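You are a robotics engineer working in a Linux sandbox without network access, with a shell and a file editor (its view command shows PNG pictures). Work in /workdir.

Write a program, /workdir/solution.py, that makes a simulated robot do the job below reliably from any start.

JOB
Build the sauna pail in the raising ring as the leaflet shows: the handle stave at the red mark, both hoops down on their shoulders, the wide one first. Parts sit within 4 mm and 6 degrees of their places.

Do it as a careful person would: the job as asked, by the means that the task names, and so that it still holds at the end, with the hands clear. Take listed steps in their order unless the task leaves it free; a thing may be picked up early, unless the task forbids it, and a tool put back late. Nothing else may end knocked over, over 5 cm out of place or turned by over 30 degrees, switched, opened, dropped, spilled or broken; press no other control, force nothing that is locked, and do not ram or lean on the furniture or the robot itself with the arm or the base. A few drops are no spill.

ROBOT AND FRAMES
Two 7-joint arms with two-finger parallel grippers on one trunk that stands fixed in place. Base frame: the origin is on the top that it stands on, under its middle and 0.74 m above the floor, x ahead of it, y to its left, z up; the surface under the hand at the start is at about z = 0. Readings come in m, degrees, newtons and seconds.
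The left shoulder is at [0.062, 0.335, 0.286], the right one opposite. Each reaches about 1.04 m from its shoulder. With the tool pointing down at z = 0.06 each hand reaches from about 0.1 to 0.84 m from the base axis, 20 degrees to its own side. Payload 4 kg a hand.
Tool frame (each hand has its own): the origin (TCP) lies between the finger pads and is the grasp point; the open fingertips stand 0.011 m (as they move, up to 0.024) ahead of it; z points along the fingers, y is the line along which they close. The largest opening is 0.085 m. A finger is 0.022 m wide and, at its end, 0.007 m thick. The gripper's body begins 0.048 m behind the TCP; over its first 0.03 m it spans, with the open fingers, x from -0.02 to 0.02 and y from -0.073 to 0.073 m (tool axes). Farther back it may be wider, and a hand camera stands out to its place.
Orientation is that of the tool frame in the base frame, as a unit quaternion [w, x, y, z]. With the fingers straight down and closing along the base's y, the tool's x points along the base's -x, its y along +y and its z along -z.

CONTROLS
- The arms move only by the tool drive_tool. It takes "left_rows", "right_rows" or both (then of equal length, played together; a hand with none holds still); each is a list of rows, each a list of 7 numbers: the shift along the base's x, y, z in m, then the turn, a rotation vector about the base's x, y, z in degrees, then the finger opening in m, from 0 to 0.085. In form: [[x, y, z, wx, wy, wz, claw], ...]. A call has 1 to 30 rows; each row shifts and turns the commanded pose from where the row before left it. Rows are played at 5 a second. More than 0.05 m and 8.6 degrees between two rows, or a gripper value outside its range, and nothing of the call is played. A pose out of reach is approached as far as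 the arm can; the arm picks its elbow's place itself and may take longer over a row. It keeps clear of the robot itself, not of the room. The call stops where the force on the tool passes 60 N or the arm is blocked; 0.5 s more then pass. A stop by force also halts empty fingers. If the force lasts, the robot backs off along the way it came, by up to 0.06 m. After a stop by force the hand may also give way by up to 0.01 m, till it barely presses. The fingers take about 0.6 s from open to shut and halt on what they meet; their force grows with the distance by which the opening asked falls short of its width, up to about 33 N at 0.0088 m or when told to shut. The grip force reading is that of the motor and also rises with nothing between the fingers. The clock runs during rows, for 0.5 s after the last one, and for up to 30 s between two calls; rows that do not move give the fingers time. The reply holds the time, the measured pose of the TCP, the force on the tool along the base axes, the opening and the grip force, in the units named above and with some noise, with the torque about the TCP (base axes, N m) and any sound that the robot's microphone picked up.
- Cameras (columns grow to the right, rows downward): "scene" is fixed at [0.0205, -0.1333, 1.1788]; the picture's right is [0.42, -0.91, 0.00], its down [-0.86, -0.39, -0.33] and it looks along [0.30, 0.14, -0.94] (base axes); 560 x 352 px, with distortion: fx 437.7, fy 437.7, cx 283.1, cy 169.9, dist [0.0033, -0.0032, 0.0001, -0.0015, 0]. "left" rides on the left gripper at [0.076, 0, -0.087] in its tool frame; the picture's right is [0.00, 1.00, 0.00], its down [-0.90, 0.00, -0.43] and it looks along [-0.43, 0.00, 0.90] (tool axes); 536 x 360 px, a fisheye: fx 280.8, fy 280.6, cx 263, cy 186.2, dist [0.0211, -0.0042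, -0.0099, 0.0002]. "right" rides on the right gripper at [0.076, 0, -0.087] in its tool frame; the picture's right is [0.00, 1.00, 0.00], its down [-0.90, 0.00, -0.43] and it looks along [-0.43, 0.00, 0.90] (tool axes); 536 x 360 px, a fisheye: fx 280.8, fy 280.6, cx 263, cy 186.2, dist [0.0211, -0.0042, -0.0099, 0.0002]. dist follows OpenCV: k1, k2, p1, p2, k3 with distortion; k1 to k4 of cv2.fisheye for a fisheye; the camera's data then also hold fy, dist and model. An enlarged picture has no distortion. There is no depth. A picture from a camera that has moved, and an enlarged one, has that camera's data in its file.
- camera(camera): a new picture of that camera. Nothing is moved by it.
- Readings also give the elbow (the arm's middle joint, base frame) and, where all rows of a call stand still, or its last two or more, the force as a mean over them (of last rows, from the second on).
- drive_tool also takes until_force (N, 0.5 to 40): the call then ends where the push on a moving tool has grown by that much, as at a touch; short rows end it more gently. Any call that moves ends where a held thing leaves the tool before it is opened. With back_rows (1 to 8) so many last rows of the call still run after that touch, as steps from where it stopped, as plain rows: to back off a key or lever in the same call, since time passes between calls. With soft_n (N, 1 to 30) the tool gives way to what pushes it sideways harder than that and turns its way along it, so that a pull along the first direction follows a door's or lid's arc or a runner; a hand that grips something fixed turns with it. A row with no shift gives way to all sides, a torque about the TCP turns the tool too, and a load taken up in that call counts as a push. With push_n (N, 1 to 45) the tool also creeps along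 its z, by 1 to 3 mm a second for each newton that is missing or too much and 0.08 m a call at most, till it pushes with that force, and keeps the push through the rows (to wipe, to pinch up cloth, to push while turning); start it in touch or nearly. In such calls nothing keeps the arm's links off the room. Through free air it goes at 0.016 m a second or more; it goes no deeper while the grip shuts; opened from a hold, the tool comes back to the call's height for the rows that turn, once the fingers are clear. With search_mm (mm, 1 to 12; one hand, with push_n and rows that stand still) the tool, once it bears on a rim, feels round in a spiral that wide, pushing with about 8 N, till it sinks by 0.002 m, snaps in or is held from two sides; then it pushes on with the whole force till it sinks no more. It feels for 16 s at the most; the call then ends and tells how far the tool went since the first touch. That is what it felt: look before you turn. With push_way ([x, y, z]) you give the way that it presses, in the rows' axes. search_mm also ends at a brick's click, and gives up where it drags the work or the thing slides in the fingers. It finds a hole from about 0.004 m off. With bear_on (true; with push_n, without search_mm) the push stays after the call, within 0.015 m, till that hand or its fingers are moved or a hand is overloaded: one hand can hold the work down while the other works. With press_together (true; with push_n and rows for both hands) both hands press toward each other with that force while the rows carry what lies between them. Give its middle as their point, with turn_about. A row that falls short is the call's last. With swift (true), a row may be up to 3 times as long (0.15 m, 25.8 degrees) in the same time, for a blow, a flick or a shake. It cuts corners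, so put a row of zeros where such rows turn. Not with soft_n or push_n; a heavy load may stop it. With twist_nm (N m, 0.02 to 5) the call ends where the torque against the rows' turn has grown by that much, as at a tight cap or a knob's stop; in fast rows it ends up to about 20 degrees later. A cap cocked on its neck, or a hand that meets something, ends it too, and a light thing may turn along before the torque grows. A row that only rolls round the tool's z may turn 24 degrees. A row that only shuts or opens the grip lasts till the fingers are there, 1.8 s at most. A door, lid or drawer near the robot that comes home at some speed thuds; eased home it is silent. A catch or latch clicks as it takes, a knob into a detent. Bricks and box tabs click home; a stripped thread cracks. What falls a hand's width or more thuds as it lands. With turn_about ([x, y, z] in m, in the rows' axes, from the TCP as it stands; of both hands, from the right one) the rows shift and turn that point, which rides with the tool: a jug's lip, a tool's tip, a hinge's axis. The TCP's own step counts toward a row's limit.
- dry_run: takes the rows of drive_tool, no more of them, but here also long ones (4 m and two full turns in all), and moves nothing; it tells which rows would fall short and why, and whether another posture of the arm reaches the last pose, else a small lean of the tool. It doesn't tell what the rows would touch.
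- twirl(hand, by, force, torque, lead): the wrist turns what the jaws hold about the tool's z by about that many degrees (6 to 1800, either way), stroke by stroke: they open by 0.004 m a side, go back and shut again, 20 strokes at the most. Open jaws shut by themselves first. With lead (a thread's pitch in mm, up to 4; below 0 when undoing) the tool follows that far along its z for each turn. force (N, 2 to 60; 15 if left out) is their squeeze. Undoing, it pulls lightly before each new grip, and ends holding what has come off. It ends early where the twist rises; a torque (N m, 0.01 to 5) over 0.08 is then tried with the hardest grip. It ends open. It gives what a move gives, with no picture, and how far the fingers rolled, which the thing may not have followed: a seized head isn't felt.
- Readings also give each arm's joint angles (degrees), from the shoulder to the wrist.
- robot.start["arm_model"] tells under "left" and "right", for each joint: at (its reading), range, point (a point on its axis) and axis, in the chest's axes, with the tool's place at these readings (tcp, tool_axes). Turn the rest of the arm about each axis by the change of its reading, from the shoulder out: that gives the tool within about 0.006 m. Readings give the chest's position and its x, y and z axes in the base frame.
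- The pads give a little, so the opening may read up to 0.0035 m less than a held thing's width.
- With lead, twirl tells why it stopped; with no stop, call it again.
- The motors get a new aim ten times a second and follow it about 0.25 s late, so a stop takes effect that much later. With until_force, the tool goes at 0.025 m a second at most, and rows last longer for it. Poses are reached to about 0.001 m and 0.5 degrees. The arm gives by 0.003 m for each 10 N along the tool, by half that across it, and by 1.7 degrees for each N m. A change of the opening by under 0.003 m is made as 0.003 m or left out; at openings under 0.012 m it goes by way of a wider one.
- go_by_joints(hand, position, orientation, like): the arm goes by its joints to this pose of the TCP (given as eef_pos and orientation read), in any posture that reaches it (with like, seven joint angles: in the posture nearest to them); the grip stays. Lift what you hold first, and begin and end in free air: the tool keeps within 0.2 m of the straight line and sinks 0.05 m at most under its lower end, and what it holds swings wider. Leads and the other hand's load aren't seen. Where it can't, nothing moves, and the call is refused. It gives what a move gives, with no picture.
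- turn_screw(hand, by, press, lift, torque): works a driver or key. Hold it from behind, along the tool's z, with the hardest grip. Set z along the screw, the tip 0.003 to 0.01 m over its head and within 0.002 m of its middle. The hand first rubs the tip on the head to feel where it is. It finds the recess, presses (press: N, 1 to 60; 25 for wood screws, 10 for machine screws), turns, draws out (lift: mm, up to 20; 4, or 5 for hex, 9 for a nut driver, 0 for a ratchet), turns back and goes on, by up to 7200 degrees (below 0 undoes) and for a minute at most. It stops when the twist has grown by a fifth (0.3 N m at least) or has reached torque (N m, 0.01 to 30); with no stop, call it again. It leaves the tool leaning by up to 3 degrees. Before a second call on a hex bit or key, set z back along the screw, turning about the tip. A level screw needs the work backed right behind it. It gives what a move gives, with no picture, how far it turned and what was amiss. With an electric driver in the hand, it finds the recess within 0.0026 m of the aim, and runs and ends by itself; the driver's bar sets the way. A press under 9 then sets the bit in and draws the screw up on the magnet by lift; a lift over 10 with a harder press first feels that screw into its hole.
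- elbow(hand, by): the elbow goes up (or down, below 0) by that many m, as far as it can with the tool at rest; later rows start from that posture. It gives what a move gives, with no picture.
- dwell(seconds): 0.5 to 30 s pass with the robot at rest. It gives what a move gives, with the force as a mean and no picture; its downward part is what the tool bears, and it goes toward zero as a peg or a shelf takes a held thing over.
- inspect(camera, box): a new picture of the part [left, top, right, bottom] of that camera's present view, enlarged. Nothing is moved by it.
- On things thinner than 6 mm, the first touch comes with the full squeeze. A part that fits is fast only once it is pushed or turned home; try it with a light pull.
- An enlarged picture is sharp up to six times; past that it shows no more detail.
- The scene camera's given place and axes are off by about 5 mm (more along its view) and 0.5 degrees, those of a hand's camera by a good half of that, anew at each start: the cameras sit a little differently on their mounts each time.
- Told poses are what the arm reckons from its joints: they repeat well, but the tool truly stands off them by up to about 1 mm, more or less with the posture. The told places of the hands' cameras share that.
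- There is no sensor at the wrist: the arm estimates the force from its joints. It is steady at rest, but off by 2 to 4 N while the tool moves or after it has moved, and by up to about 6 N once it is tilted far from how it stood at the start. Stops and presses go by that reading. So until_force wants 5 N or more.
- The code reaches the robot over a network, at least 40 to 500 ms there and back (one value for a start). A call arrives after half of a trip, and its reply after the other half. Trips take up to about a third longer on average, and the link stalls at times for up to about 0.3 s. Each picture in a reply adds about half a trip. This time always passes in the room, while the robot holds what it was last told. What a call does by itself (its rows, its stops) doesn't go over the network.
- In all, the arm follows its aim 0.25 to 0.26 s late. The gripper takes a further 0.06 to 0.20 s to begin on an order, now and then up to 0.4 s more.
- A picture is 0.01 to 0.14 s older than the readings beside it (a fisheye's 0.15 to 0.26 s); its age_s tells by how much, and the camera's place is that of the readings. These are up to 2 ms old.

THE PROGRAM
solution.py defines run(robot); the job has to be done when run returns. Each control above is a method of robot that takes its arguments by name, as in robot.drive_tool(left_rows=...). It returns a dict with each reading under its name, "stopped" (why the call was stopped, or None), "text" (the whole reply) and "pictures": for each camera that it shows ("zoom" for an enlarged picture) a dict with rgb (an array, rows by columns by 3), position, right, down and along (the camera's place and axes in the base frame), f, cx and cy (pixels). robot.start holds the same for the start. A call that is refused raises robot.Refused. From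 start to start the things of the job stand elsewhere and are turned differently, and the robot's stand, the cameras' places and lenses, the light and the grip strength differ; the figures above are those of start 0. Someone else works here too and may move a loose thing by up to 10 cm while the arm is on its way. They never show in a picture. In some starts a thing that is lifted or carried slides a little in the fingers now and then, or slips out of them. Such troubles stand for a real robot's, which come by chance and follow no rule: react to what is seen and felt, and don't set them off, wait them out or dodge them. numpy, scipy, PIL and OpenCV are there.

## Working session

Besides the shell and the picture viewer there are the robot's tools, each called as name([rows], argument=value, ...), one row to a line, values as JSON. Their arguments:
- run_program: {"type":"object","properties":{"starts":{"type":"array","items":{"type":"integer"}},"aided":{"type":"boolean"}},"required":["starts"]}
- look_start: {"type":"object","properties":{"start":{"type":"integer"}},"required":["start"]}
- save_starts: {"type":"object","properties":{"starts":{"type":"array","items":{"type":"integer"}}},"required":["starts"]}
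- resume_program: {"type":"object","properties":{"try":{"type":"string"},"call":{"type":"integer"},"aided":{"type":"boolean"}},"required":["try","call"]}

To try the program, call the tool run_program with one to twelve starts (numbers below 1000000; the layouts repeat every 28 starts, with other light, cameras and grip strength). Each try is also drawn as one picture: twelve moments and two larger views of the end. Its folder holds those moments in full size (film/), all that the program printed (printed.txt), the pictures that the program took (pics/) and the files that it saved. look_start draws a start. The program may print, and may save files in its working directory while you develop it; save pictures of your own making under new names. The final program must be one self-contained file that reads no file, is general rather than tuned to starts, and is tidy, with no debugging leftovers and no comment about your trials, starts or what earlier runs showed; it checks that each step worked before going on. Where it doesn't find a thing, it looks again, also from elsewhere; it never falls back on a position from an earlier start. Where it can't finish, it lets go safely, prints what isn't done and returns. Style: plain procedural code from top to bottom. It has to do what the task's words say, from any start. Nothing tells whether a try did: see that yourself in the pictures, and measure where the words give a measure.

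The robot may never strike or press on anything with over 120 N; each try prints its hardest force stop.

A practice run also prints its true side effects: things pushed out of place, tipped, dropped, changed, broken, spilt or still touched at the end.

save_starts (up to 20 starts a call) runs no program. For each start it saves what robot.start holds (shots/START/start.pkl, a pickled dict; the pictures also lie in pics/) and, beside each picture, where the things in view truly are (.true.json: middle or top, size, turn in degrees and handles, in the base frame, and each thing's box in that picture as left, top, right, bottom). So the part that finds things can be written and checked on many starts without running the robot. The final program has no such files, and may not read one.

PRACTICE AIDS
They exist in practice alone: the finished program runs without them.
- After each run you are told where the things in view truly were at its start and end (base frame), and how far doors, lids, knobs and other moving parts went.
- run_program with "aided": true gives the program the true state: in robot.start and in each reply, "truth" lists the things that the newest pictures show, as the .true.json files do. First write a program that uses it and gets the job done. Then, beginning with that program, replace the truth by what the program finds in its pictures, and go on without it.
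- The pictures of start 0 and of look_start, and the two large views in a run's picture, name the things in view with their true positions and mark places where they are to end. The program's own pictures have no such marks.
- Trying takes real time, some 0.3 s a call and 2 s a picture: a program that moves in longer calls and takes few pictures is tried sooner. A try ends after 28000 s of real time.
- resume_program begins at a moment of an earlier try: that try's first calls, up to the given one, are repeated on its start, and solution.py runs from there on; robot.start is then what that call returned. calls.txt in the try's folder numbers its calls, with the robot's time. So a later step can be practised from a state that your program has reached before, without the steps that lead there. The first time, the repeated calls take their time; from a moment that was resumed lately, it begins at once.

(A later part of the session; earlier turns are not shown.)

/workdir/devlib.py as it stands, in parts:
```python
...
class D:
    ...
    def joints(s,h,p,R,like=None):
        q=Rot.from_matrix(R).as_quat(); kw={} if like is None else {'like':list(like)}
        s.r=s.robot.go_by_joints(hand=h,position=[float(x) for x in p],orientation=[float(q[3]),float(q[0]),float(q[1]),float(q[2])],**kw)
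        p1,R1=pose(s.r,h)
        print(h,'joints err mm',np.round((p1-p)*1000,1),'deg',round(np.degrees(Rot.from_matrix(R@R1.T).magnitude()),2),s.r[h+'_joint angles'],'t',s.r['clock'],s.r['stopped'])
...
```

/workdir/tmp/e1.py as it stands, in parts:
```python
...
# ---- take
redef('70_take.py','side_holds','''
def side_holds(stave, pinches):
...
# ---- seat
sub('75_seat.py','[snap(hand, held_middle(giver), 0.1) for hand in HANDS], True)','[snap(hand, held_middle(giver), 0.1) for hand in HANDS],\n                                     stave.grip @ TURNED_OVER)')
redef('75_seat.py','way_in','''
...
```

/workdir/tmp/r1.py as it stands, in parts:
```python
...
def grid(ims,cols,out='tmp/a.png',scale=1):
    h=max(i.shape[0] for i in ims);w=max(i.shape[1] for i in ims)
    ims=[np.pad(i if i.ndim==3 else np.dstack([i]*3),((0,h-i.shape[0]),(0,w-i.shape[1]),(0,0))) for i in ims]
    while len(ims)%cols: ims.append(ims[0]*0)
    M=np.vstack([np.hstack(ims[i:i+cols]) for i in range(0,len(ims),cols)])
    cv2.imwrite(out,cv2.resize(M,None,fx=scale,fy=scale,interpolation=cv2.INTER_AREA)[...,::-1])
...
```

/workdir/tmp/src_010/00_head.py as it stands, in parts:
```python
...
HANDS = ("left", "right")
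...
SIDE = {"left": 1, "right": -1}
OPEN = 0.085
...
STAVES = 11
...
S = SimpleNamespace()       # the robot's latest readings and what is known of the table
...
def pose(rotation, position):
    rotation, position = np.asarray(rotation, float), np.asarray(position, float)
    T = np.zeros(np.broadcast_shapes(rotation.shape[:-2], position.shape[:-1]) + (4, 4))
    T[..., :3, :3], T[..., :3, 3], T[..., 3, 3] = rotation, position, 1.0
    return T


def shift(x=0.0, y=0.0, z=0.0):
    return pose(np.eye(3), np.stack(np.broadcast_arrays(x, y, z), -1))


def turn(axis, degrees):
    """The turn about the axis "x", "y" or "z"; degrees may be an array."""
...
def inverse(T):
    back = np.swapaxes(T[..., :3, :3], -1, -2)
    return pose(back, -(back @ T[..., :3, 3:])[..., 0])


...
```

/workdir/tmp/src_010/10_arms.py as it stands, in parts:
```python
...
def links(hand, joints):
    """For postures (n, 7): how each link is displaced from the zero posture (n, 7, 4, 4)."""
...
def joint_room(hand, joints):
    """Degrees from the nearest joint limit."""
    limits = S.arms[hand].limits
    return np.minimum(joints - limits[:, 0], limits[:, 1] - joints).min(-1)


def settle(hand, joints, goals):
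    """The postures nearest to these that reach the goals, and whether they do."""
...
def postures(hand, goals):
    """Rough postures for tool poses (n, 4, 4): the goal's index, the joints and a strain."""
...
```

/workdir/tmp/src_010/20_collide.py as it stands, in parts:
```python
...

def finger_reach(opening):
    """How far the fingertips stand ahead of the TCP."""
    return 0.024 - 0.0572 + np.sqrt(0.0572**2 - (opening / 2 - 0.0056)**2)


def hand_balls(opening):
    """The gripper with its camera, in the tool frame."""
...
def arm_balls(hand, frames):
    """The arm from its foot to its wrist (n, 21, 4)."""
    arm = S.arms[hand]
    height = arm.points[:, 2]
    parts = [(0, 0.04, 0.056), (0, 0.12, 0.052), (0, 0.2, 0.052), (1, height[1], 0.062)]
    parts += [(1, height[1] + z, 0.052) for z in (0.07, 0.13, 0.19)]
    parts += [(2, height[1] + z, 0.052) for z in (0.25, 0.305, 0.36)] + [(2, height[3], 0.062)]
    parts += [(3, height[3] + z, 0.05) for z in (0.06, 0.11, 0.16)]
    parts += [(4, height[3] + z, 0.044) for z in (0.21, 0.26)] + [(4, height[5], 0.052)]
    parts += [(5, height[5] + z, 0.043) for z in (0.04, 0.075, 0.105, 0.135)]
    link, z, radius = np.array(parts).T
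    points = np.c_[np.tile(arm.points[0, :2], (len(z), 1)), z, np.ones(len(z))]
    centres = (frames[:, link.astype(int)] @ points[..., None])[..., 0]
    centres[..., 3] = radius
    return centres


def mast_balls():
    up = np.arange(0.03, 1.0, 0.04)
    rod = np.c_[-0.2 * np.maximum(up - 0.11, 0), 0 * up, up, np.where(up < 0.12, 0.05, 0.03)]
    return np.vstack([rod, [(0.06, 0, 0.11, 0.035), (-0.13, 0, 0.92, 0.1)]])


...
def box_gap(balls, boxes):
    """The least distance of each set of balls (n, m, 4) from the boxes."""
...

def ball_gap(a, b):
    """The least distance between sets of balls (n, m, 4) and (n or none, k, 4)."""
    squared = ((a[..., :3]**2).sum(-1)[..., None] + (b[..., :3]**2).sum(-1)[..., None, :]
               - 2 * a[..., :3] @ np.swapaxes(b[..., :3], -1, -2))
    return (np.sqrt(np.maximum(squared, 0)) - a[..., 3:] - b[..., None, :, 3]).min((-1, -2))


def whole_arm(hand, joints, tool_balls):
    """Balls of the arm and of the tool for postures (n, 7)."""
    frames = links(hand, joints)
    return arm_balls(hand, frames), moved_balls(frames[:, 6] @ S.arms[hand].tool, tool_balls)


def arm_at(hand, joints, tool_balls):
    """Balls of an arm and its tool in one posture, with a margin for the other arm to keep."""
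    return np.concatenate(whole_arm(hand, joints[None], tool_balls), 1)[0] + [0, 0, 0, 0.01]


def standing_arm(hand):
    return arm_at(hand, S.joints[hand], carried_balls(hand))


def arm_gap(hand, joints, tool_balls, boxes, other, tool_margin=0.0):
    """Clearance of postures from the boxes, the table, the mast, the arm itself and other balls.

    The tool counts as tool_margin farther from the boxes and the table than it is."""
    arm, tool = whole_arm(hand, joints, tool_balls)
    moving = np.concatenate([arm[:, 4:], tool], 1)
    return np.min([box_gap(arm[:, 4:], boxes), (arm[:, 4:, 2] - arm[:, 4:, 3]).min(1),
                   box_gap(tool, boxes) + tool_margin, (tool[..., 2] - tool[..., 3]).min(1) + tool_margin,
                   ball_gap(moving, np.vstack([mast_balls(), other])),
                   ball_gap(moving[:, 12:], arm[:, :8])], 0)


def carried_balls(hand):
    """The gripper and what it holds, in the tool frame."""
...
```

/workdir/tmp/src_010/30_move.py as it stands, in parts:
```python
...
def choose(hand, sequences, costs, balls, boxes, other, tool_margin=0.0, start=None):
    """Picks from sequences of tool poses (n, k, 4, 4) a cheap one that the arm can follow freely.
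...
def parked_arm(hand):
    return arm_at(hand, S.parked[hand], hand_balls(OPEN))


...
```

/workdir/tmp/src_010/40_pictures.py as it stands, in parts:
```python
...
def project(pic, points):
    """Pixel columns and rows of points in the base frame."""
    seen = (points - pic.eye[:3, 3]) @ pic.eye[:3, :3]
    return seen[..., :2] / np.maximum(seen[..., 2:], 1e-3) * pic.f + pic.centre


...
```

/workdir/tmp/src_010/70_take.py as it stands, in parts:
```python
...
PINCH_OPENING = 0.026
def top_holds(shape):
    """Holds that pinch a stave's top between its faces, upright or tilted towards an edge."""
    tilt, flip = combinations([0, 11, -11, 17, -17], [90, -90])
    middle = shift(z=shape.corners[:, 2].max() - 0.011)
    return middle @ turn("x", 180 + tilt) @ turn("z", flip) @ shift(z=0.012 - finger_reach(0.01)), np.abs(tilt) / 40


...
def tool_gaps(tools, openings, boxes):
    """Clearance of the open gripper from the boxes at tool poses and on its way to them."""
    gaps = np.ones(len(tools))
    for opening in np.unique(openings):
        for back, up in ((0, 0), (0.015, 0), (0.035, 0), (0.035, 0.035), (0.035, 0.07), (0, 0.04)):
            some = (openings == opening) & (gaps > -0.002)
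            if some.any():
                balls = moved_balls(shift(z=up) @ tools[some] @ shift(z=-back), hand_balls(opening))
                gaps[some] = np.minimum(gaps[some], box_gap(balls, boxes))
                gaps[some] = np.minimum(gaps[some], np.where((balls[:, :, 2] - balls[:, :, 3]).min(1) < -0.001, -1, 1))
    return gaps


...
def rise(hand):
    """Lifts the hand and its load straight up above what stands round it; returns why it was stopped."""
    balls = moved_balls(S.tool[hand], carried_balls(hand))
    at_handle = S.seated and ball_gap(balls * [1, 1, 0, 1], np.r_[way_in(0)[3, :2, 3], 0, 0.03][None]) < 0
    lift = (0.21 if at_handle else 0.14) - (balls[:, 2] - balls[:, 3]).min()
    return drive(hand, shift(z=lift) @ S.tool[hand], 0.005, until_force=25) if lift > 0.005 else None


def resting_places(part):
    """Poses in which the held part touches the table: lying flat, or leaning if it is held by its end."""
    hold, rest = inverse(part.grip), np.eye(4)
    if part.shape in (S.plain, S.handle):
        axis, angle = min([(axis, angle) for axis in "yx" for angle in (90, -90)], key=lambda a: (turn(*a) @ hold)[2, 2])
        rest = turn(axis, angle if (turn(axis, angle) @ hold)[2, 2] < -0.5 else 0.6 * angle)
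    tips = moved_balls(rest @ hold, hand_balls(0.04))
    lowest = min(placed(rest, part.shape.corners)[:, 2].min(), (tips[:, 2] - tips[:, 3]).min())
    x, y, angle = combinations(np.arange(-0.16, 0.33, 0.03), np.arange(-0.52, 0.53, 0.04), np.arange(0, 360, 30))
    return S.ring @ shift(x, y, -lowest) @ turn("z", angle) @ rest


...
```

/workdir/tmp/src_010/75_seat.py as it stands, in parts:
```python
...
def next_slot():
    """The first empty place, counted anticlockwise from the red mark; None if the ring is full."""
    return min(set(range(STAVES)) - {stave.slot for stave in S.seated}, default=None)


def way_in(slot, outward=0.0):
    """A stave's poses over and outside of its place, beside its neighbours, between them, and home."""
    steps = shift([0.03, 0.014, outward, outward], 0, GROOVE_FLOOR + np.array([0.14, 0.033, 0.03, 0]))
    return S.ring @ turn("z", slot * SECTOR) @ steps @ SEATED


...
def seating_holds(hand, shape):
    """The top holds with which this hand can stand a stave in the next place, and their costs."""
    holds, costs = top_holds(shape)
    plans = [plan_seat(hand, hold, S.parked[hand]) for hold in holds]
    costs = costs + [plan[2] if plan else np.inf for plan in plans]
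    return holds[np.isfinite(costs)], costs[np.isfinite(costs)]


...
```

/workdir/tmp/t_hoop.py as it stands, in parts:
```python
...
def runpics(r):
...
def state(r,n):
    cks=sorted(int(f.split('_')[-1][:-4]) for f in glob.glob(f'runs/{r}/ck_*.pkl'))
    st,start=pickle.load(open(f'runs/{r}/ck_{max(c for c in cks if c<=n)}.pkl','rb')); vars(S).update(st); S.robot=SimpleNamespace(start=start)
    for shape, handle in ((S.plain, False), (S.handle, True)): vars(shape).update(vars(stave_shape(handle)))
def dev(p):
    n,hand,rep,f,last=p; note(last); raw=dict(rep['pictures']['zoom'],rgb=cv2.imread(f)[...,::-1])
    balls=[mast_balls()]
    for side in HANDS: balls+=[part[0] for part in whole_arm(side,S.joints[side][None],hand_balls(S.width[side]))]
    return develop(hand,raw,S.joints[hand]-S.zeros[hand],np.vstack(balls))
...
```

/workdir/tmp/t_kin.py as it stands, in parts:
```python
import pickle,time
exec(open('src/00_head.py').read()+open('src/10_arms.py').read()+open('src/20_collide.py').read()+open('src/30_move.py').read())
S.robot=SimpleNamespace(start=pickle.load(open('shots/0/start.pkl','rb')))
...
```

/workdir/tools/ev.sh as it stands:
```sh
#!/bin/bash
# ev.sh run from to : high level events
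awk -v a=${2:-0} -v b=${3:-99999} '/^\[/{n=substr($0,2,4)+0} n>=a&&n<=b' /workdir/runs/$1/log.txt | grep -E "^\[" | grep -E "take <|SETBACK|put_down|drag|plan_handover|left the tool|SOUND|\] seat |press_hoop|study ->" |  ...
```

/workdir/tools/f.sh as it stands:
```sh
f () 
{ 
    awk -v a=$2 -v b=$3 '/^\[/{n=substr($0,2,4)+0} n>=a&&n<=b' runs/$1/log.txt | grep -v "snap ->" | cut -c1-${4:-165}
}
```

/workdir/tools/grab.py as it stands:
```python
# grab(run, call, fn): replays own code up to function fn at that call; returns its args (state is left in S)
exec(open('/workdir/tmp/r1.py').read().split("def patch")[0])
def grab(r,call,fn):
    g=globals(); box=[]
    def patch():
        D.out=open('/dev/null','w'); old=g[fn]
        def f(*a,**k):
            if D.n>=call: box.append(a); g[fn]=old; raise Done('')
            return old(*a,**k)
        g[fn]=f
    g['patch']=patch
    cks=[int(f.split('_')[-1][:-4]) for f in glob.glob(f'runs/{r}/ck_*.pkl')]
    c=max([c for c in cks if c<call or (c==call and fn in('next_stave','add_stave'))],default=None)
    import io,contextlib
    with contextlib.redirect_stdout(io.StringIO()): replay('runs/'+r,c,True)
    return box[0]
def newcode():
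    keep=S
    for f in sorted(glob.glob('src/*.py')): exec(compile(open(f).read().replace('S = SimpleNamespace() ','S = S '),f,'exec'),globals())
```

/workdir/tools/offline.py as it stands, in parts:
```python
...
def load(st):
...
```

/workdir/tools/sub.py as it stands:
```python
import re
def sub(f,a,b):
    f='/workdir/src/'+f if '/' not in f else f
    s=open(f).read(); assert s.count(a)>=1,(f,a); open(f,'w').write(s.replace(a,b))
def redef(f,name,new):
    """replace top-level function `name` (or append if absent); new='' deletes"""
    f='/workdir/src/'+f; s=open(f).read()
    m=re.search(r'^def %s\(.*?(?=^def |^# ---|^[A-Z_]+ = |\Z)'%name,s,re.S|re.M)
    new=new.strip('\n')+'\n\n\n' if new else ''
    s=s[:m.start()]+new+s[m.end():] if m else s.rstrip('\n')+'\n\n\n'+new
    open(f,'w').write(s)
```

```bash
cd /workdir && cat > tmp/e.py <<'E'
exec(open('tools/sub.py').read())
redef('30_move.py','park','''
def park(hand):
    """Takes an arm up and out to its own side, leaning away from the middle of the table."""
    if hand not in S.parked:
        poses = shift(0.34, 0.54 * SIDE[hand], 0.45) @ turn("z", np.arange(0.0, 360.0, 30.0)) @ turn("y", 180)
        middle = np.vstack([mast_balls(), [(0.2, 0.15 * SIDE[hand], 0.6, 0.27)]])
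        S.parked[hand] = choose(hand, poses[:, None], np.zeros(12), hand_balls(OPEN), [], middle)[1][0]
    if np.abs(S.joints[hand] - S.parked[hand]).max() > 10:
        travel(hand, S.parked[hand])
''')
E
python3 tmp/e.py; cat > tmp/s4.py <<'E'
exec(open('tools/grab.py').read())
grab('010_start41',240,'next_stave'); newcode()
travel=lambda *a:None
S.parked={}
for h in HANDS: park(h)
print(S.parked, [links(h,S.parked[h][None])[0,3]@np.r_[S.arms[h].points[3],1] for h in HANDS])
ring0=S.ring.copy(); leaf0=list(S.leaflet); racks0={h:r.pose.copy() for h,r in S.racks.items()}
S.loose=[]
for h in S.hoops: h.pose=None
for x in (0.2,0.22,0.27,0.32):
  for y in (-0.21,-0.19,-0.16,-0.06,0.04,0.14,0.19,0.21):
    S.ring=shift(x,y); d=S.ring@inverse(ring0)
    S.leaflet=[(d@T,h) for T,h in leaf0]
    for h in racks0: S.racks[h].pose=d@racks0[h]
    S.seated=[]; row=[]
    for slot in range(11):
        shape=S.plain if slot else S.handle
        row.append('%d/%d'%tuple(len(seating_holds(h,shape)[0]) for h in HANDS))
        S.seated.append(SimpleNamespace(shape=shape,pose=way_in(slot)[3],slot=slot))
    print(x,y,' '.join('%5s'%r for r in row),flush=True)
E
time OMP_NUM_THREADS=1 python3 tmp/s4.py; python3 - <<'E'
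import glob,pickle,json
for f in sorted(glob.glob('/workdir/shots/*/pics/*scene*.true.json'),key=lambda f:int(f.split('/')[3])):
    t=json.load(open(f)); t=t if isinstance(t,list) else t.get('things',t)
    print(f.split('/')[3],[(x['name'],x.get('centre',x.get('middle')),x.get('yaw')) for x in t if 'ring' in x['name']])
E
```

```text
{'left': array([ -89.1532,   33.7052, -103.9202,   72.9199,   35.4684,  111.8357, -152.5952]), 'right': array([ 85.0057, -33.5805,  71.7317,  75.937 ,  34.4373, 111.7539,  -2.3624])} [array([0.0502, 0.5587, 0.6392, 1.    ]), array([ 0.05  , -0.5575,  0.6397,  1.    ])]
0.2 -0.21  6/10   4/4   8/6  10/6   8/4   4/3   0/0   0/0   2/2   4/2   3/0
0.2 -0.19  8/10   4/4   8/8  10/6   8/6   6/4   4/2   0/0   4/4   5/2   3/0
0.2 -0.16  8/10   4/4   8/8  10/8  10/6   8/6   8/4   0/0   8/4   6/4   4/0
0.2 -0.06 10/10   4/4   8/8 10/10 10/10  10/8  10/8 10/10 10/10   8/6   4/2
0.2 0.04 10/10   4/4   8/8 10/10 10/10 10/10 10/10 10/10 10/10   8/8   4/4
0.2 0.14 10/10   0/4   4/7  4/10  4/10   6/8   6/9  6/10 10/10   8/8   4/4
0.2 0.19  10/8   0/3   2/5   4/4   0/0   2/4   4/6   6/8  6/10   8/8   4/4
0.2 0.21  10/6   0/3   2/4   2/2   0/0   0/0   3/4   4/8  6/10   6/8   4/4
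0.22 -0.21  6/10   4/4   8/8  10/6   8/4   6/4   2/2   0/0   4/4   6/2   2/0
0.22 -0.19  6/10   4/4   8/8  10/6   9/6   7/4   5/4   0/0   7/4   6/4   4/0
0.22 -0.16  8/10   4/4   8/8  10/8  10/6   9/6   9/4  10/2   8/4   7/4   4/0
0.22 -0.06 10/10   4/4   8/8 10/10 10/10  10/8 10/10 10/10 10/10   8/6   4/4
0.22 0.04 10/10   4/4   8/8 10/10 10/10 10/10 10/10 10/10 10/10   8/8   4/4
0.22 0.14 10/10   0/4   4/8  6/10 10/10  6/10  6/10  6/10 10/10   8/8   4/4
0.22 0.19  10/6   0/4   4/6   4/7   0/0   4/5   4/7   6/9  6/10   8/8   4/4
0.22 0.21  10/6   0/2   2/6   4/4   0/0   2/2   4/6   4/8  6/10   8/8   4/4
0.27 -0.21  6/10   4/4   8/8  10/8  10/6   8/6   8/4   8/4   7/6   8/4   2/2
0.27 -0.19  6/10   4/4   8/8  10/8  10/6   9/6  10/6   8/6   9/6   8/4   4/2
0.27 -0.16  8/10   4/4   8/8 10/10  10/8  10/6  10/8 10/10  10/6   8/4   4/2
0.27 -0.06 10/10   4/4   8/8 10/10 10/10 10/10 10/10 10/10 10/10   8/8   4/4
0.27 0.04 10/10   4/4   8/8 10/10 10/10 10/10 10/10 10/10 10/10   8/8   4/4
0.27 0.14  10/8   2/4   6/8  8/10 10/10 10/10  8/10  8/10 10/10   8/8   4/4
0.27 0.19  10/6   2/4   4/8   6/9   6/8  6/10   6/9  6/10  8/10   8/8   4/4
0.27 0.21  10/6   2/2   4/8   6/7   4/8   4/8   6/8  6/10  8/10   8/8   4/4
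0.32 -0.21  6/10   4/4   8/8 10/10  10/8  10/8  8/10  6/10   6/8   8/6   0/4
0.32 -0.19  6/10   4/4   8/8 10/10  10/8  10/8  8/10  8/10   8/8   8/6   2/4
0.32 -0.16  6/10   4/4   8/8 10/10  10/8  10/8 10/10  8/10 10/10   8/6   4/4
0.32 -0.06 10/10   4/4   8/8 10/10 10/10 10/10 10/10 10/10 10/10   8/8   4/4
0.32 0.04 10/10   4/4   8/8 10/10 10/10 10/10 10/10 10/10 10/10   8/8   4/4
0.32 0.14  10/8   4/4   8/8 10/10 10/10 10/10 10/10 10/10 10/10   8/8   4/4
0.32 0.19  10/6   4/2   6/8   8/8  10/8  10/8  8/10  8/10 10/10   8/8   4/4
0.32 0.21  10/6   4/0   6/8   8/6  10/6  10/8  8/10  8/10 10/10   8/8   4/4
0 []
1 []
2 []
3 []
4 []
5 []
6 []
7 []
8 []
9 []
10 []
11 []
12 []
13 []
real	2m6.272s
user	2m6.108s
sys	0m0.160s
```

```bash
cd /workdir && cat > tmp/s5.py <<'E'
exec(open('tools/grab.py').read())
grab('010_start41',240,'next_stave'); newcode()
travel=lambda *a:None
S.parked={}
for h in HANDS: park(h)
hand='right'
holds,costs=top_holds(S.plain)
for hold in holds:
        tools=way_in(next_slot())@hold
        idx,j,st=postures(hand,tools[-1:])
        good=np.ones(len(j),bool); gaps=[];rooms=[]
        p=j; other=parked_arm('left'); info=[]
        for k in (3,2,1,0):
            p,r=settle(hand,p,np.repeat(tools[k][None],len(p),0)); good&=r; rooms.append(joint_room(hand,p))
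            arm,tool=whole_arm(hand,p,hand_balls(PINCH_OPENING)); moving=np.concatenate([arm[:,4:],tool],1)
            d=np.linalg.norm(moving[:,:,None,:3]-other[:,:3],axis=-1)-moving[:,:,None,3]-other[:,3]
            gaps.append(d.min((1,2))); info.append(d)
        gaps=np.array(gaps); ok=good&(np.min(rooms,0)>3)
        b=np.argmax(np.where(ok,gaps.min(0),-9))
        print(tools[3][:3,2].round(2), tools[3][:3,0].round(2), gaps[:,b].round(3), [np.unravel_index(d[b].argmin(),d[b].shape) for d in info][::3])
import json,glob
print(open(glob.glob('shots/0/pics/*scene*.true.json')[0]).read()[:600])
E
OMP_NUM_THREADS=1 python3 tmp/s5.py; for r in runs/010_*; do grep -m1 "calibrate ->" $r/log.txt; done
```

```text
[-0.05  0.05 -1.  ] [0.76 0.66 0.  ] [0.025 0.022 0.008 0.001] [(np.int64(49), np.int64(2)), (np.int64(48), np.int64(3))]
[-0.05  0.05 -1.  ] [-0.76 -0.66 -0.  ] [0.025 0.022 0.008 0.001] [(np.int64(31), np.int64(2)), (np.int64(30), np.int64(3))]
[-0.19 -0.07 -0.98] [ 0.73  0.65 -0.19] [0.031 0.028 0.016 0.005] [(np.int64(49), np.int64(2)), (np.int64(48), np.int64(3))]
[-0.19 -0.07 -0.98] [-0.73 -0.65  0.19] [0.031 0.028 0.016 0.005] [(np.int64(31), np.int64(2)), (np.int64(30), np.int64(3))]
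[ 0.1   0.18 -0.98] [0.75 0.63 0.19] [ 0.021  0.019  0.005 -0.003] [(np.int64(49), np.int64(2)), (np.int64(48), np.int64(3))]
[ 0.1   0.18 -0.98] [-0.75 -0.63 -0.19] [ 0.021  0.019  0.005 -0.003] [(np.int64(31), np.int64(2)), (np.int64(30), np.int64(3))]
[-0.26 -0.14 -0.95] [ 0.71  0.64 -0.29] [0.035 0.033 0.021 0.007] [(np.int64(49), np.int64(2)), (np.int64(48), np.int64(3))]
[-0.26 -0.14 -0.95] [-0.71 -0.64  0.29] [0.035 0.033 0.021 0.007] [(np.int64(31), np.int64(2)), (np.int64(30), np.int64(3))]
[ 0.18  0.24 -0.95] [0.74 0.61 0.29] [ 0.02   0.019  0.006 -0.005] [(np.int64(49), np.int64(2)), (np.int64(48), np.int64(3))]
[ 0.18  0.24 -0.95] [-0.74 -0.61 -0.29] [ 0.02   0.019  0.006 -0.005] [(np.int64(31), np.int64(2)), (np.int64(30), np.int64(3))]
{"time_s": 0.0, "things": [{"name": "handle stave", "centre": [0.209, 0.355, 0.005], "size": [0.021, 0.043, 0.187], "yaw": 124.0, "tilt": 95, "foot_top_z": [-0.014, 0.024], "box": [118, 164, 182, 199]}, {"name": "pail stave", "centre": [0.335, 0.296, 0.066], "size": [0.019, 0.043, 0.115], "yaw": 90.0, "tilt": 0, "foot_top_z": [0.008, 0.123], "box": [180, 131, 194, 158]}, {"name": "pail stave", "centre": [0.335, 0.25, 0.066], "size": [0.019, 0.043, 0.115], "yaw": 90.0, "tilt": 0, "foot_top_z": [0.008, 0.123], "box": [196, 138, 209, 164]}, {"name": "pail stave", "centre": [0.335, 0.204, 0.066], 
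[  23   73.2]   calibrate -> 0.24 mm [ 0.3207 -0.0605] (1.2s)
[  25   71.3]   calibrate -> 0.24 mm [0.2202 0.1893] (1.2s)
[  23   77.7]   calibrate -> 0.21 mm [0.3204 0.1398] (1.0s)
[  23   75.8]   calibrate -> 0.25 mm [ 0.3201 -0.0595] (1.2s)
[  23   62.6]   calibrate -> 0.22 mm [0.3209 0.1404] (0.9s)
[  23   88.0]   calibrate -> 0.21 mm [ 0.2709 -0.11  ] (1.0s)
[  22   89.8]   calibrate -> 0.22 mm [ 0.3205 -0.1602] (1.2s)
[  23   76.2]   calibrate -> 0.23 mm [ 0.3202 -0.0594] (1.0s)
[  21   70.7]   calibrate -> 0.21 mm [ 0.2709 -0.0094] (0.9s)
[  22   69.7]   calibrate -> 0.25 mm [0.3196 0.0402] (1.0s)
[  23   69.4]   calibrate -> 0.21 mm [0.3204 0.1405] (1.0s)
[  27   75.9]   calibrate -> 0.29 mm [0.2194 0.1898] (1.2s)
```

```bash
cd /workdir && cat > tmp/e.py <<'E'
exec(open('tools/sub.py').read())
sub('20_collide.py','''    """The arm from its foot to its wrist (n, 21, 4)."""''','''    """The arm from its foot to its wrist (n, 24, 4); the first FOOT_BALLS stay where they are."""''')
sub('20_collide.py','''    parts = [(0, 0.04, 0.056), (0, 0.12, 0.052), (0, 0.2, 0.052), (1, height[1], 0.062)]''',
'''    parts = [(0, z, 0.05) for z in (0.03, 0.07, 0.11, 0.15, 0.19, 0.23)] + [(1, height[1], 0.062)]''')
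sub('20_collide.py','''def finger_reach(opening):''','''FOOT_BALLS = 7


def finger_reach(opening):''')
redef('20_collide.py','arm_at','''
def arm_at(hand, joints, tool_balls):
    """Balls of an arm and its tool in one posture, with a margin for the other arm to keep."""
    balls = np.concatenate(whole_arm(hand, joints[None], tool_balls), 1)[0]
    balls[:, 3] += np.where(np.arange(len(balls)) < FOOT_BALLS, -0.006, 0.01)
    return balls
''')
redef('20_collide.py','arm_gap','''
def arm_gap(hand, joints, tool_balls, boxes, other, tool_margin=0.0):
    """Clearance of postures from the boxes, the table, the mast, the arm itself and other balls.

    The tool counts as tool_margin farther from the boxes and the table than it is."""
    arm, tool = whole_arm(hand, joints, tool_balls)
    above_foot = arm[:, FOOT_BALLS:]
    moving = np.concatenate([above_foot, tool], 1)
    return np.min([box_gap(above_foot, boxes), table_gap(above_foot),
                   box_gap(tool, boxes) + tool_margin, table_gap(tool) + tool_margin,
                   ball_gap(moving, np.vstack([mast_balls(), other])),
                   ball_gap(moving[:, 12:], arm[:, :FOOT_BALLS + 4])], 0)
''')
sub('20_collide.py','''def ball_gap(a, b):''','''def table_gap(balls):
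    return (balls[..., 2] - balls[..., 3]).min(-1)


def ball_gap(a, b):''')
sub('70_take.py','np.where((balls[:, :, 2] - balls[:, :, 3]).min(1) < -0.001, -1, 1)','np.where(table_gap(balls) < -0.001, -1, 1)')
sub('70_take.py','(balls[:, 2] - balls[:, 3]).min()','table_gap(balls)')
sub('70_take.py','(tips[:, 2] - tips[:, 3]).min()','table_gap(tips)')
sub('75_seat.py','''    steps = shift([0.03, 0.014, outward, outward], 0,''','''    wide_berth = 0.03 if slot in (1, STAVES - 1) else 0.015
    steps = shift([wide_berth, 0.014, outward, outward], 0,''')
E
python3 tmp/e.py; sed -i 's/for x in (0.2,0.22,0.27,0.32)/for x in (0.17,0.22)/; s/for y in (-0.21,-0.19,-0.16,-0.06,0.04,0.14,0.19,0.21)/for y in (-0.26,-0.21,-0.16,-0.06,0.14,0.19,0.24)/' tmp/s4.py; OMP_NUM_THREADS=1 python3 tmp/s4.py
```

```text
{'left': array([ -89.1532,   33.7052, -103.9202,   72.9199,   35.4684,  111.8357, -152.5952]), 'right': array([ 85.0057, -33.5805,  71.7317,  75.937 ,  34.4373, 111.7539,  -2.3624])} [array([0.0502, 0.5587, 0.6392, 1.    ]), array([ 0.05  , -0.5575,  0.6397,  1.    ])]
0.17 -0.26  6/10   4/0   8/0   7/2   3/1   1/0   0/0   0/0   0/0   2/0   0/0
0.17 -0.21  6/10   4/4   8/2  10/4   8/4   4/2   2/0   0/0   2/0   2/1   2/0
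0.17 -0.16  8/10   4/4   8/8  10/6  10/6   9/4   8/4   6/0   8/2   6/2   3/0
0.17 -0.06 10/10   4/4   8/8   9/9   0/0   0/0  10/8 10/10 10/10   8/6   4/2
0.17 0.14 10/10   0/4   2/6  4/10  2/10   4/8  6/10  6/10 10/10   8/8   4/4
0.17 0.19  10/8   0/2   1/4   1/4   0/0   1/4   4/6   4/9  6/10   8/8   4/4
0.17 0.24  10/6   0/1   0/2   0/1   0/0   0/0   1/2   2/6  4/10   2/8   2/4
0.22 -0.26  6/10   4/4   8/4   9/4   6/4   3/1   0/0   0/0   1/3   4/2   0/0
0.22 -0.21  6/10   4/4   8/8  10/6   9/4   7/4   8/2   4/0   7/4   7/2   2/0
0.22 -0.16  8/10   4/4   8/8  10/8  10/6  10/6  10/4  10/2  10/4   8/4   4/0
0.22 -0.06 10/10   4/4   8/8 10/10 10/10  10/8 10/10 10/10 10/10   8/6   4/4
0.22 0.14 10/10   0/4   4/8  6/10 10/10  6/10  6/10  6/10 10/10   8/8   4/4
0.22 0.19  10/8   0/4   4/7   4/8  0/10  4/10   4/8  6/10  6/10   8/8   4/4
0.22 0.24  10/6   0/0   2/5   3/4   0/0   0/2   3/4   4/8  4/10   4/8   4/4
```

```bash
cd /workdir && tools/ev.sh 010_start30 | tail -22; tools/ev.sh 010_start31 | tail -28; . tools/f.sh; f 010_start31 395 425
```

```text
[ 390 1256.5] plan_handover -> True (0.4s)
[ 401 1283.3] seat right
[ 421 1338.5] study -> <stave [ 0.142 -0.198 0.008] z-0.03> 0.81 truth pail stave [-1. -0. -1.] tilt 95 (mine 92) (2.1s)
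[ 421 1338.5] take <stave [ 0.142 -0.198 0.008] z-0.03> <plan left open 0.061 cost 3.3 > 
[ 429 1363.8] plan_handover -> True (0.4s)
[ 441 1397.7] seat right
[ 464 1465.7] study -> <stave [0.25 0.412 0.007] z-0.02> 0.83 truth pail stave [-0. -0. -0.] tilt 95 (mine 91) (1.8s)
[ 464 1465.7] take <stave [0.25 0.412 0.007] z-0.02> <plan left open 0.052 cost 1.7 > 
[ 472 1490.5] plan_handover -> True (0.4s)
[ 483 1516.5] seat right
[ 503 1573.9] study -> <stave [ 0.241 -0.266 0.007] z-0.02> 0.83 truth pail stave [-0. 0. -0.] tilt 95 (mine 91) (2.1s)
[ 503 1573.9] take <stave [ 0.241 -0.266 0.007] z-0.02> <plan right open 0.061 cost 1.8 > 
[ 511 1601.5] plan_handover -> True (0.3s)
[ 526 1637.1] seat left
[ 541 1673.6] !!SETBACK in next_stave no stave for the next place is to be seen
[ 563 1738.0] !!SETBACK in next_stave no stave for the next place is to be seen
[ 583 1804.6] !!SETBACK in next_stave no stave for the next place is to be seen
[ 603 1874.7] !!SETBACK in next_stave no stave for the next place is to be seen
[ 629 1980.9] !!SETBACK in study a stave is not where it was seen
[ 648 2054.4] !!SETBACK in next_stave no stave for the next place is to be seen
[ 668 2127.2] !!SETBACK in next_stave no stave for the next place is to be seen
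[ 688 2195.6] !!SETBACK in next_stave no stave for the next place is to be seen
[ 259 791.2] seat left
[ 279 848.9] study -> <stave [0.412 0.258 0.007] z-0.02> 0.83 truth pail stave [-0. 0. -1.] tilt 87 (mine 91) (1.7s)
[ 279 848.9] take <stave [0.412 0.258 0.007] z-0.02> <plan left open 0.046 cost -0.0 > 
[ 287 877.7] plan_handover -> True (0.3s)
[ 299 902.9] seat right
[ 320 965.8] study -> <stave [0.451 0.132 0.007] z-0.02> 0.84 truth pail stave [-0. 0. -0.] tilt 95 (mine 91) (2.0s)
[ 320 965.8] take <stave [0.451 0.132 0.007] z-0.02> <plan left open 0.060 cost 0.6 > 
[ 328 990.7] plan_handover -> True (0.4s)
[ 340 1017.7] seat right
[ 359 1076.6] study -> <stave [0.267 0.229 0.007] z-0.02> 0.81 truth pail stave [-1. 0. -0.] tilt 95 (mine 91) (1.8s)
[ 359 1076.6] take <stave [0.267 0.229 0.007] z-0.02> <plan left open 0.045 cost 4.1 > 
[ 367 1103.2] plan_handover -> True (0.4s)
[ 379 1131.3] seat right
[ 398 1198.3] study -> <stave [ 0.15 -0.342 0.008] z-0.02> 0.68 truth pail stave [ 1. -1. -1.] tilt 95 (mine 91) (1.8s)
[ 398 1198.3] take <stave [ 0.15 -0.342 0.008] z-0.02> <plan right open 0.061 cost 4.5 > 
[ 405 1225.4] !!SETBACK in take the right hand did not lift its part
[ 432 1330.5] study -> <stave [ 0.173 -0.356 0.007] z-0.02> 0.83 truth pail stave [ 1. -0. -0.] tilt 95 (mine 91) (1.9s)
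[ 432 1330.5] take <stave [ 0.173 -0.356 0.007] z-0.02> <plan right open 0.061 cost 6.0 > 
[ 440 1356.8] plan_handover -> True (0.4s)
[ 453 1389.9] seat left
[ 468 1423.7] !!SETBACK in next_stave no stave for the next place is to be seen
[ 489 1504.0] !!SETBACK in next_stave no stave for the next place is to be seen
[ 509 1592.3] !!SETBACK in next_stave no stave for the next place is to be seen
[ 536 1701.0] !!SETBACK in study a stave is not where it was seen
[ 555 1785.6] !!SETBACK in next_stave no stave for the next place is to be seen
[ 575 1874.3] !!SETBACK in next_stave no stave for the next place is to be seen
[ 601 1977.5] !!SETBACK in next_stave no stave for the next place is to be seen
[ 621 2050.6] !!SETBACK in next_stave no stave for the next place is to be seen
[ 398 1198.3] study -> <stave [ 0.15  -0.342  0.008] z-0.02> 0.68 truth pail stave [ 1. -1. -1.] tilt 95 (mine 91) (1.8s)
[ 398 1198.3] take <stave [ 0.15  -0.342  0.008] z-0.02> <plan right open 0.061 cost 4.5 > [pic,pic]
[ 400 1206.8]   drive r [0. 0. 0.] [0. 0. 0.] claw 0.061  F [0.2, 0.3, -0.9] w 0.0615 
[ 401 1208.3]   last look 0.62
[ 402 1208.3]   drive r [   0.5    0.2 -125.2] [-0.1 -0.  -0.2] claw 0.061 {'until_force': 15} F [0.3, 0.2, 0.2] w 0.0615 
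[ 403 1214.9]   drive r [ -2.1 -24.  -25.4] [ 0.2 -0.1  0.3] claw 0.061 {'until_force': 15} F [1.2, 0.6, -0.3] w 0.0615 
[ 404 1217.2]   drive r [0. 0. 0.] [0. 0. 0.] claw 0.0  F [0.2, 1.9, 0.9] w 0.0 
[ 405 1219.1]   drive r [  0.    0.  139.6] [0. 0. 0.] claw 0.0 {'until_force': 25} F [0.3, 0.1, -1.1] w 0.0 
[ 405 1225.4]   !!SETBACK in take the right hand did not lift its part
[ 405 1225.4] free_hands
[ 406 1225.4]   drive r [0. 0. 0.] [0. 0. 0.] claw 0.0  F [0.2, 0.0, -1.2] w 0.0 
[ 407 1226.6]   drive r [0. 0. 0.] [0. 0. 0.] claw 0.026  F [0.2, 0.0, -1.1] w 0.026 
[ 407 1228.3] check_pail
[ 414 1252.7]   stands <handle [ 0.387 -0.06   0.07 ] z1.00> [pic,pic]
[ 414 1252.7]     stands 0 0.57 [-0.  -1.5 -1.1  0.  -0.2 -0.1]
[ 414 1252.7]   stands -> True truth handle stave [ 1. -1.  1.] tilt 0 (mine 4) (0.1s)
[ 414 1252.7]   stands <stave [ 0.376 -0.024  0.07 ] z1.00> [pic,pic]
[ 414 1252.7]     stands 1 0.69 [ 1.1 -1.6 -1.2 -1.   1.  -0.1]
[ 414 1252.7]   stands -> True truth pail stave [1. 0. 1.] tilt 0 (mine 4) (0.0s)
[ 414 1252.7]   stands <stave [0.348 0.001 0.07 ] z1.00> [pic,pic]
[ 414 1252.7]     stands 2 0.55 [ 3.4  1.3 -1.3  1.9 -1.7 -2. ]
[ 414 1252.7]   stands -> True truth pail stave [1. 0. 1.] tilt 0 (mine 4) (0.0s)
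[ 414 1252.7]   stands <stave [0.31  0.006 0.07 ] z1.00> [pic,pic]
[ 414 1252.7]     stands 3 0.66 [-0.4 -0.  -1.4 -0.   2.3  0.3]
[ 414 1252.7]   stands -> True truth pail stave [-0.  1.  1.] tilt 0 (mine 4) (0.0s)
[ 414 1252.7]   stands <stave [ 0.276 -0.01   0.07 ] z1.00> [pic,pic]
[ 414 1252.7]     stands 4 0.53 [ 2.7 -1.3 -1.3 -0.8 -1.2 -0.8]
[ 414 1252.7]   stands -> True truth pail stave [-0.  1.  1.] tilt 0 (mine 4) (0.0s)
[ 414 1252.7]   stands <stave [ 0.256 -0.041  0.07 ] z1.00> [pic,pic]
[ 414 1252.7]     stands 5 0.63 [ 0.5 -0.3 -1.1  0.4  0.8  1. ]
[ 414 1252.7]   stands -> True truth pail stave [0. 1. 1.] tilt 0 (mine 4) (0.0s)
[ 414 1252.7]   stands <stave [ 0.256 -0.079  0.07 ] z1.00> [pic,pic]
[ 414 1252.7]     stands 6 0.58 [ 0.6  0.2 -1.1 -0.2  0.5 -0. ]
[ 414 1252.7]   stands -> True truth pail stave [-1. -0.  1.] tilt 0 (mine 4) (0.0s)
[ 414 1252.7]   stands <stave [ 0.276 -0.111  0.07 ] z1.00> [pic,pic]
[ 414 1252.7]     stands 7 0.51 [ 2.5  0.9 -1.2  0.7 -0.8  0.8]
[ 414 1252.7]   stands -> True truth pail stave [-0. -0.  1.] tilt 0 (mine 4) (0.0s)
[ 414 1252.7]   stands <stave [ 0.31  -0.126  0.07 ] z1.00> [pic,pic]
[ 414 1252.7]     stands 8 0.71 [ 0.7  0.4 -1.3 -0.   0.6 -0.1]
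[ 414 1252.7]   stands -> True truth pail stave [-0.  0.  1.] tilt 0 (mine 4) (0.0s)
[ 414 1252.7] survey
```

```bash
cd /workdir && cat tmp/t_hoop.py | head -50; python3 - <<'E'
import glob,json
for f in sorted(glob.glob('/workdir/shots/*/pics/*scene*.true.json'),key=lambda f:int(f.split('/')[3])):
    t=json.load(open(f))['things']
    print(f.split('/')[3],[(x['name'][0],x['centre'][2],x.get('tilt')) for x in t if 'stave' in x['name'] and x.get('tilt')>10])
E
```

```text
exec(open('tools/offline.py').read())
def runpics(r):
    C=pickle.load(open(f'runs/{r}/calls.pkl','rb')); files=sorted(glob.glob(f'runs/{r}/pics/*_zoom.png'),key=lambda f:int(f.split('/')[-1].split('_')[0]))
    old=int(r[:3])<10; n=0; out=[]; k=0; last=C[0][2]
    for name,kw,rep in C[1:]:
        if isinstance(rep,str): n+=not old; continue
        n+=1
        if name=='inspect': out.append((n,kw['camera'],rep,files[k],last)); k+=1
        else: last=rep
    return out
def state(r,n):
    cks=sorted(int(f.split('_')[-1][:-4]) for f in glob.glob(f'runs/{r}/ck_*.pkl'))
    st,start=pickle.load(open(f'runs/{r}/ck_{max(c for c in cks if c<=n)}.pkl','rb')); vars(S).update(st); S.robot=SimpleNamespace(start=start)
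    for shape, handle in ((S.plain, False), (S.handle, True)): vars(shape).update(vars(stave_shape(handle)))
def dev(p):
    n,hand,rep,f,last=p; note(last); raw=dict(rep['pictures']['zoom'],rgb=cv2.imread(f)[...,::-1])
    balls=[mast_balls()]
    for side in HANDS: balls+=[part[0] for part in whole_arm(side,S.joints[side][None],hand_balls(S.width[side]))]
    return develop(hand,raw,S.joints[hand]-S.zeros[hand],np.vstack(balls))
if __name__=='__main__' and sys.argv[0].endswith('t_hoop.py'):
  log=print
  for r in ('009_start0','009_start9'):
    P=runpics(r); state(r,P[-1][0]); pics=[dev(p) for p in P[-2:]]
    for use in (pics[:1],):
      pail_views=lambda t:use*2
      for k in (0,1):
        t0=time.time()
        try: T=find_on_pail(S.hoops[k],GROOVE_FLOOR+SHOULDERS[k]); print(r,k,T[2,3],np.degrees(np.arccos(T[2,2])),rim(S.hoops[k],T,-1)[:,2].max(),time.time()-t0)
        except Setback as e: print(e)
    P=[p for p in P if p[0]>0]; pics=[dev(p) for p in P[-9:-7]]
0 [('h', 0.005, 95), ('p', 0.007, 95), ('p', 0.007, 95), ('p', 0.007, 95), ('p', 0.007, 95), ('p', 0.019, 78), ('p', 0.007, 95)]
1 [('h', 0.005, 95), ('p', 0.028, 66), ('p', 0.006, 87), ('p', 0.007, 95), ('p', 0.007, 95), ('p', 0.007, 95)]
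2 [('h', 0.005, 95), ('p', 0.027, 64), ('p', 0.007, 95), ('p', 0.007, 95), ('p', 0.007, 95), ('p', 0.006, 87), ('p', 0.013, 81), ('p', 0.007, 95), ('p', 0.007, 95)]
3 [('h', 0.007, 87), ('p', 0.006, 87), ('p', 0.007, 95), ('p', 0.007, 95), ('p', 0.007, 95), ('p', 0.007, 95), ('p', 0.007, 95)]
4 [('h', 0.005, 95), ('p', 0.007, 95), ('p', 0.042, 55), ('p', 0.007, 95), ('p', 0.017, 89), ('p', 0.007, 95), ('p', 0.007, 95), ('p', 0.007, 95)]
5 [('h', 0.005, 95), ('p', 0.006, 87), ('p', 0.006, 87), ('p', 0.023, 69), ('p', 0.007, 95), ('p', 0.034, 56), ('p', 0.007, 95), ('p', 0.032, 86), ('p', 0.007, 95), ('p', 0.007, 95)]
6 [('h', 0.005, 95), ('p', 0.007, 95), ('p', 0.029, 69), ('p', 0.007, 95), ('p', 0.007, 95), ('p', 0.015, 78), ('p', 0.007, 95), ('p', 0.006, 87)]
7 [('h', 0.005, 95), ('p', 0.032, 86), ('p', 0.007, 95), ('p', 0.007, 95), ('p', 0.007, 95), ('p', 0.007, 95), ('p', 0.007, 95), ('p', 0.007, 95)]
8 [('h', 0.005, 95), ('p', 0.007, 95), ('p', 0.007, 95), ('p', 0.006, 87), ('p', 0.007, 95), ('p', 0.017, 82), ('p', 0.007, 95), ('p', 0.007, 95)]
9 [('h', 0.005, 95), ('p', 0.006, 87), ('p', 0.006, 87), ('p', 0.007, 95), ('p', 0.007, 95), ('p', 0.007, 95), ('p', 0.007, 95)]
10 [('h', 0.005, 95), ('p', 0.02, 72), ('p', 0.023, 69), ('p', 0.006, 87), ('p', 0.007, 95), ('p', 0.007, 95), ('p', 0.007, 95)]
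11 [('h', 0.005, 95), ('p', 0.006, 87), ('p', 0.007, 95), ('p', 0.007, 95), ('p', 0.007, 95), ('p', 0.007, 95)]
12 [('h', 0.005, 95), ('p', 0.03, 63), ('p', 0.006, 87), ('p', 0.006, 87), ('p', 0.007, 95), ('p', 0.007, 95), ('p', 0.025, 70), ('p', 0.007, 95), ('p', 0.006, 87)]
13 [('h', 0.033, 86), ('p', 0.007, 95), ('p', 0.007, 95), ('p', 0.006, 87), ('p', 0.007, 95), ('p', 0.007, 95), ('p', 0.007, 95), ('p', 0.006, 87)]
```

```bash
cd /workdir && cat tools/offline.py; cat > tmp/t_edge.py <<'E'
exec(open('tmp/t_hoop.py').read())
exec(open('tmp/r1.py').read().split("IMS=[]")[1].split("def patch")[0])
def truth_at(r,n):
    C=pickle.load(open(f'runs/{r}/calls.pkl','rb')); things={}
    return [c[2]['truth'] for c in C[1:] if not isinstance(c[2],str) and c[2].get('truth')]
CASES=(('010_start30',563),('010_start31',489),('009_start5',None))
if sys.argv[0].endswith('t_edge.py'):
  ims=[]
  for r,n in CASES:
    P=runpics(r); n=n or P[-1][0]; P=[p for p in P if p[0]<=n][-6:]; state(r,n)
    for p in P:
        t=[t for t in p[2].get('truth',[]) if 'stave' in t['name'] and t['tilt']>30]
        if t:
            pic=dev(p); print(r,p[0],t[0]['centre'],t[0]['tilt'],t[0]['yaw'],t[0]['foot_top_z'])
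            uv=project(pic,np.array(t[0]['centre'])).astype(int); im=np.pad(np.clip(pic.rgb*170,0,255).astype(np.uint8),((80,80),(80,80),(0,0)))
            ims.append(im[max(uv[1],0):max(uv[1],0)+160,max(uv[0],0):max(uv[0],0)+160])
  grid(ims,6,scale=1.5)
E
OMP_NUM_THREADS=1 python3 tmp/t_edge.py
```

```text
import pickle,glob,sys,os
os.chdir('/workdir')
for f in sorted(glob.glob('src/*.py')): exec(compile(open(f).read(),f,'exec'))
np.set_printoptions(precision=4,suppress=True,linewidth=170)
def load(st):
    D=pickle.load(open(f'data/{st}.pkl','rb'))
    S.robot=SimpleNamespace(start=D['start']); S.mount_error={h:np.eye(4) for h in HANDS}; S.random=np.random.default_rng(0)
    S.zeros={h:np.zeros(7) for h in HANDS}; S.tool={};S.joints={};S.width={};S.force={}
    S.arms={h:arm_model(h) for h in HANDS}; note(D['start'])
    c=f'data/{st}.cal'; dv=lambda l:develop(l['hand'],l['raw'],l['joints'][l['hand']],l['balls'])
    if os.path.exists(c): S.ring,S.mount_error,S.zeros=pickle.load(open(c,'rb'))
    else:
        pics=[dv(l) for l in D['log'] if l['tag'] in('ring','survey')]; t0=time.time()
        S.ring=spot_ring(pics[0]); print('cal',st,round(calibrate(pics)*1000,2),S.ring[:2,3],heading(S.ring).round(2),round(time.time()-t0,1)); pickle.dump((S.ring,S.mount_error,S.zeros),open(c,'wb'))
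    P={}
    for l in D['log']: P.setdefault(l['tag'],[]).append(dv(l))
    return P,D['truth']
def show(pic,mask=True):
    im=np.clip(pic.rgb*170,0,255).astype(np.uint8)
    if mask: im[pic.robot<9]=(im[pic.robot<9]*[0.6,0.6,1]+[0,0,0]).astype(np.uint8)
    return np.ascontiguousarray(im)
def grid(ims,cols,out='tmp/a.png',scale=1):
    h=max(i.shape[0] for i in ims);w=max(i.shape[1] for i in ims)
    ims=[np.pad(i if i.ndim==3 else np.dstack([i]*3),((0,h-i.shape[0]),(0,w-i.shape[1]),(0,0))) for i in ims]
    while len(ims)%cols: ims.append(ims[0]*0)
    M=np.vstack([np.hstack(ims[i:i+cols]) for i in range(0,len(ims),cols)])
    if scale!=1: M=cv2.resize(M,None,fx=scale,fy=scale,interpolation=cv2.INTER_AREA)
    cv2.imwrite(out,M[...,::-1])
STARTS=[0,1,2,4,5,7,9,10,12,13]
def overlay(pic,items,scale=1,hiders=()):
    im=show(pic,False)
    if scale!=1: im=cv2.resize(im,None,fx=scale,fy=scale,interpolation=cv2.INTER_CUBIC)
    for shape,T in items:
        e,o=shown_edges(pic,shape,T,hiders)
        for uv,oo in zip((project(pic,placed(T,e[:,0]))+0.5)*scale-0.5,o):
            cv2.circle(im,tuple(np.round(uv).astype(int)),1 if scale>1 else 0,(0,0,255) if oo else (255,0,0),-1)
    return im
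def crop(im,pic,point,half,scale=1):
    c=(project(pic,np.asarray(point))*scale).astype(int); im=np.pad(im,((half,half),(half,half),(0,0)))
    c=np.clip(c,0,im.shape[0]-2*half)
    return im[c[1]:c[1]+2*half,c[0]:c[0]+2*half]
def log(*a): pass
010_start30 552 [0.424, -0.068, 0.019] 90 169.0 [-0.004, 0.042]
010_start30 554 [0.424, -0.068, 0.019] 90 169.0 [-0.004, 0.042]
010_start30 556 [0.424, -0.068, 0.019] 90 169.0 [-0.004, 0.042]
010_start30 559 [0.424, -0.068, 0.019] 90 169.0 [-0.004, 0.042]
010_start30 561 [0.424, -0.068, 0.019] 90 169.0 [-0.004, 0.042]
010_start30 563 [0.424, -0.068, 0.019] 90 169.0 [-0.004, 0.042]
010_start31 478 [0.487, -0.182, 0.019] 90 -6.0 [-0.004, 0.042]
010_start31 480 [0.487, -0.182, 0.019] 90 -6.0 [-0.004, 0.042]
010_start31 482 [0.487, -0.182, 0.019] 90 -6.0 [-0.004, 0.042]
010_start31 485 [0.487, -0.182, 0.019] 90 -6.0 [-0.004, 0.042]
010_start31 487 [0.487, -0.182, 0.019] 90 -6.0 [-0.004, 0.042]
010_start31 489 [0.487, -0.182, 0.019] 90 -6.0 [-0.004, 0.042]
009_start5 701 [0.436, -0.228, 0.019] 90 -6.0 [-0.004, 0.042]
009_start5 703 [0.436, -0.228, 0.019] 90 -6.0 [-0.004, 0.042]
009_start5 705 [0.436, -0.228, 0.019] 90 -6.0 [-0.004, 0.042]
009_start5 708 [0.436, -0.228, 0.019] 90 -6.0 [-0.004, 0.042]
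009_start5 710 [0.436, -0.228, 0.019] 90 -6.0 [-0.004, 0.042]
009_start5 712 [0.436, -0.228, 0.019] 90 -6.0 [-0.004, 0.042]
```

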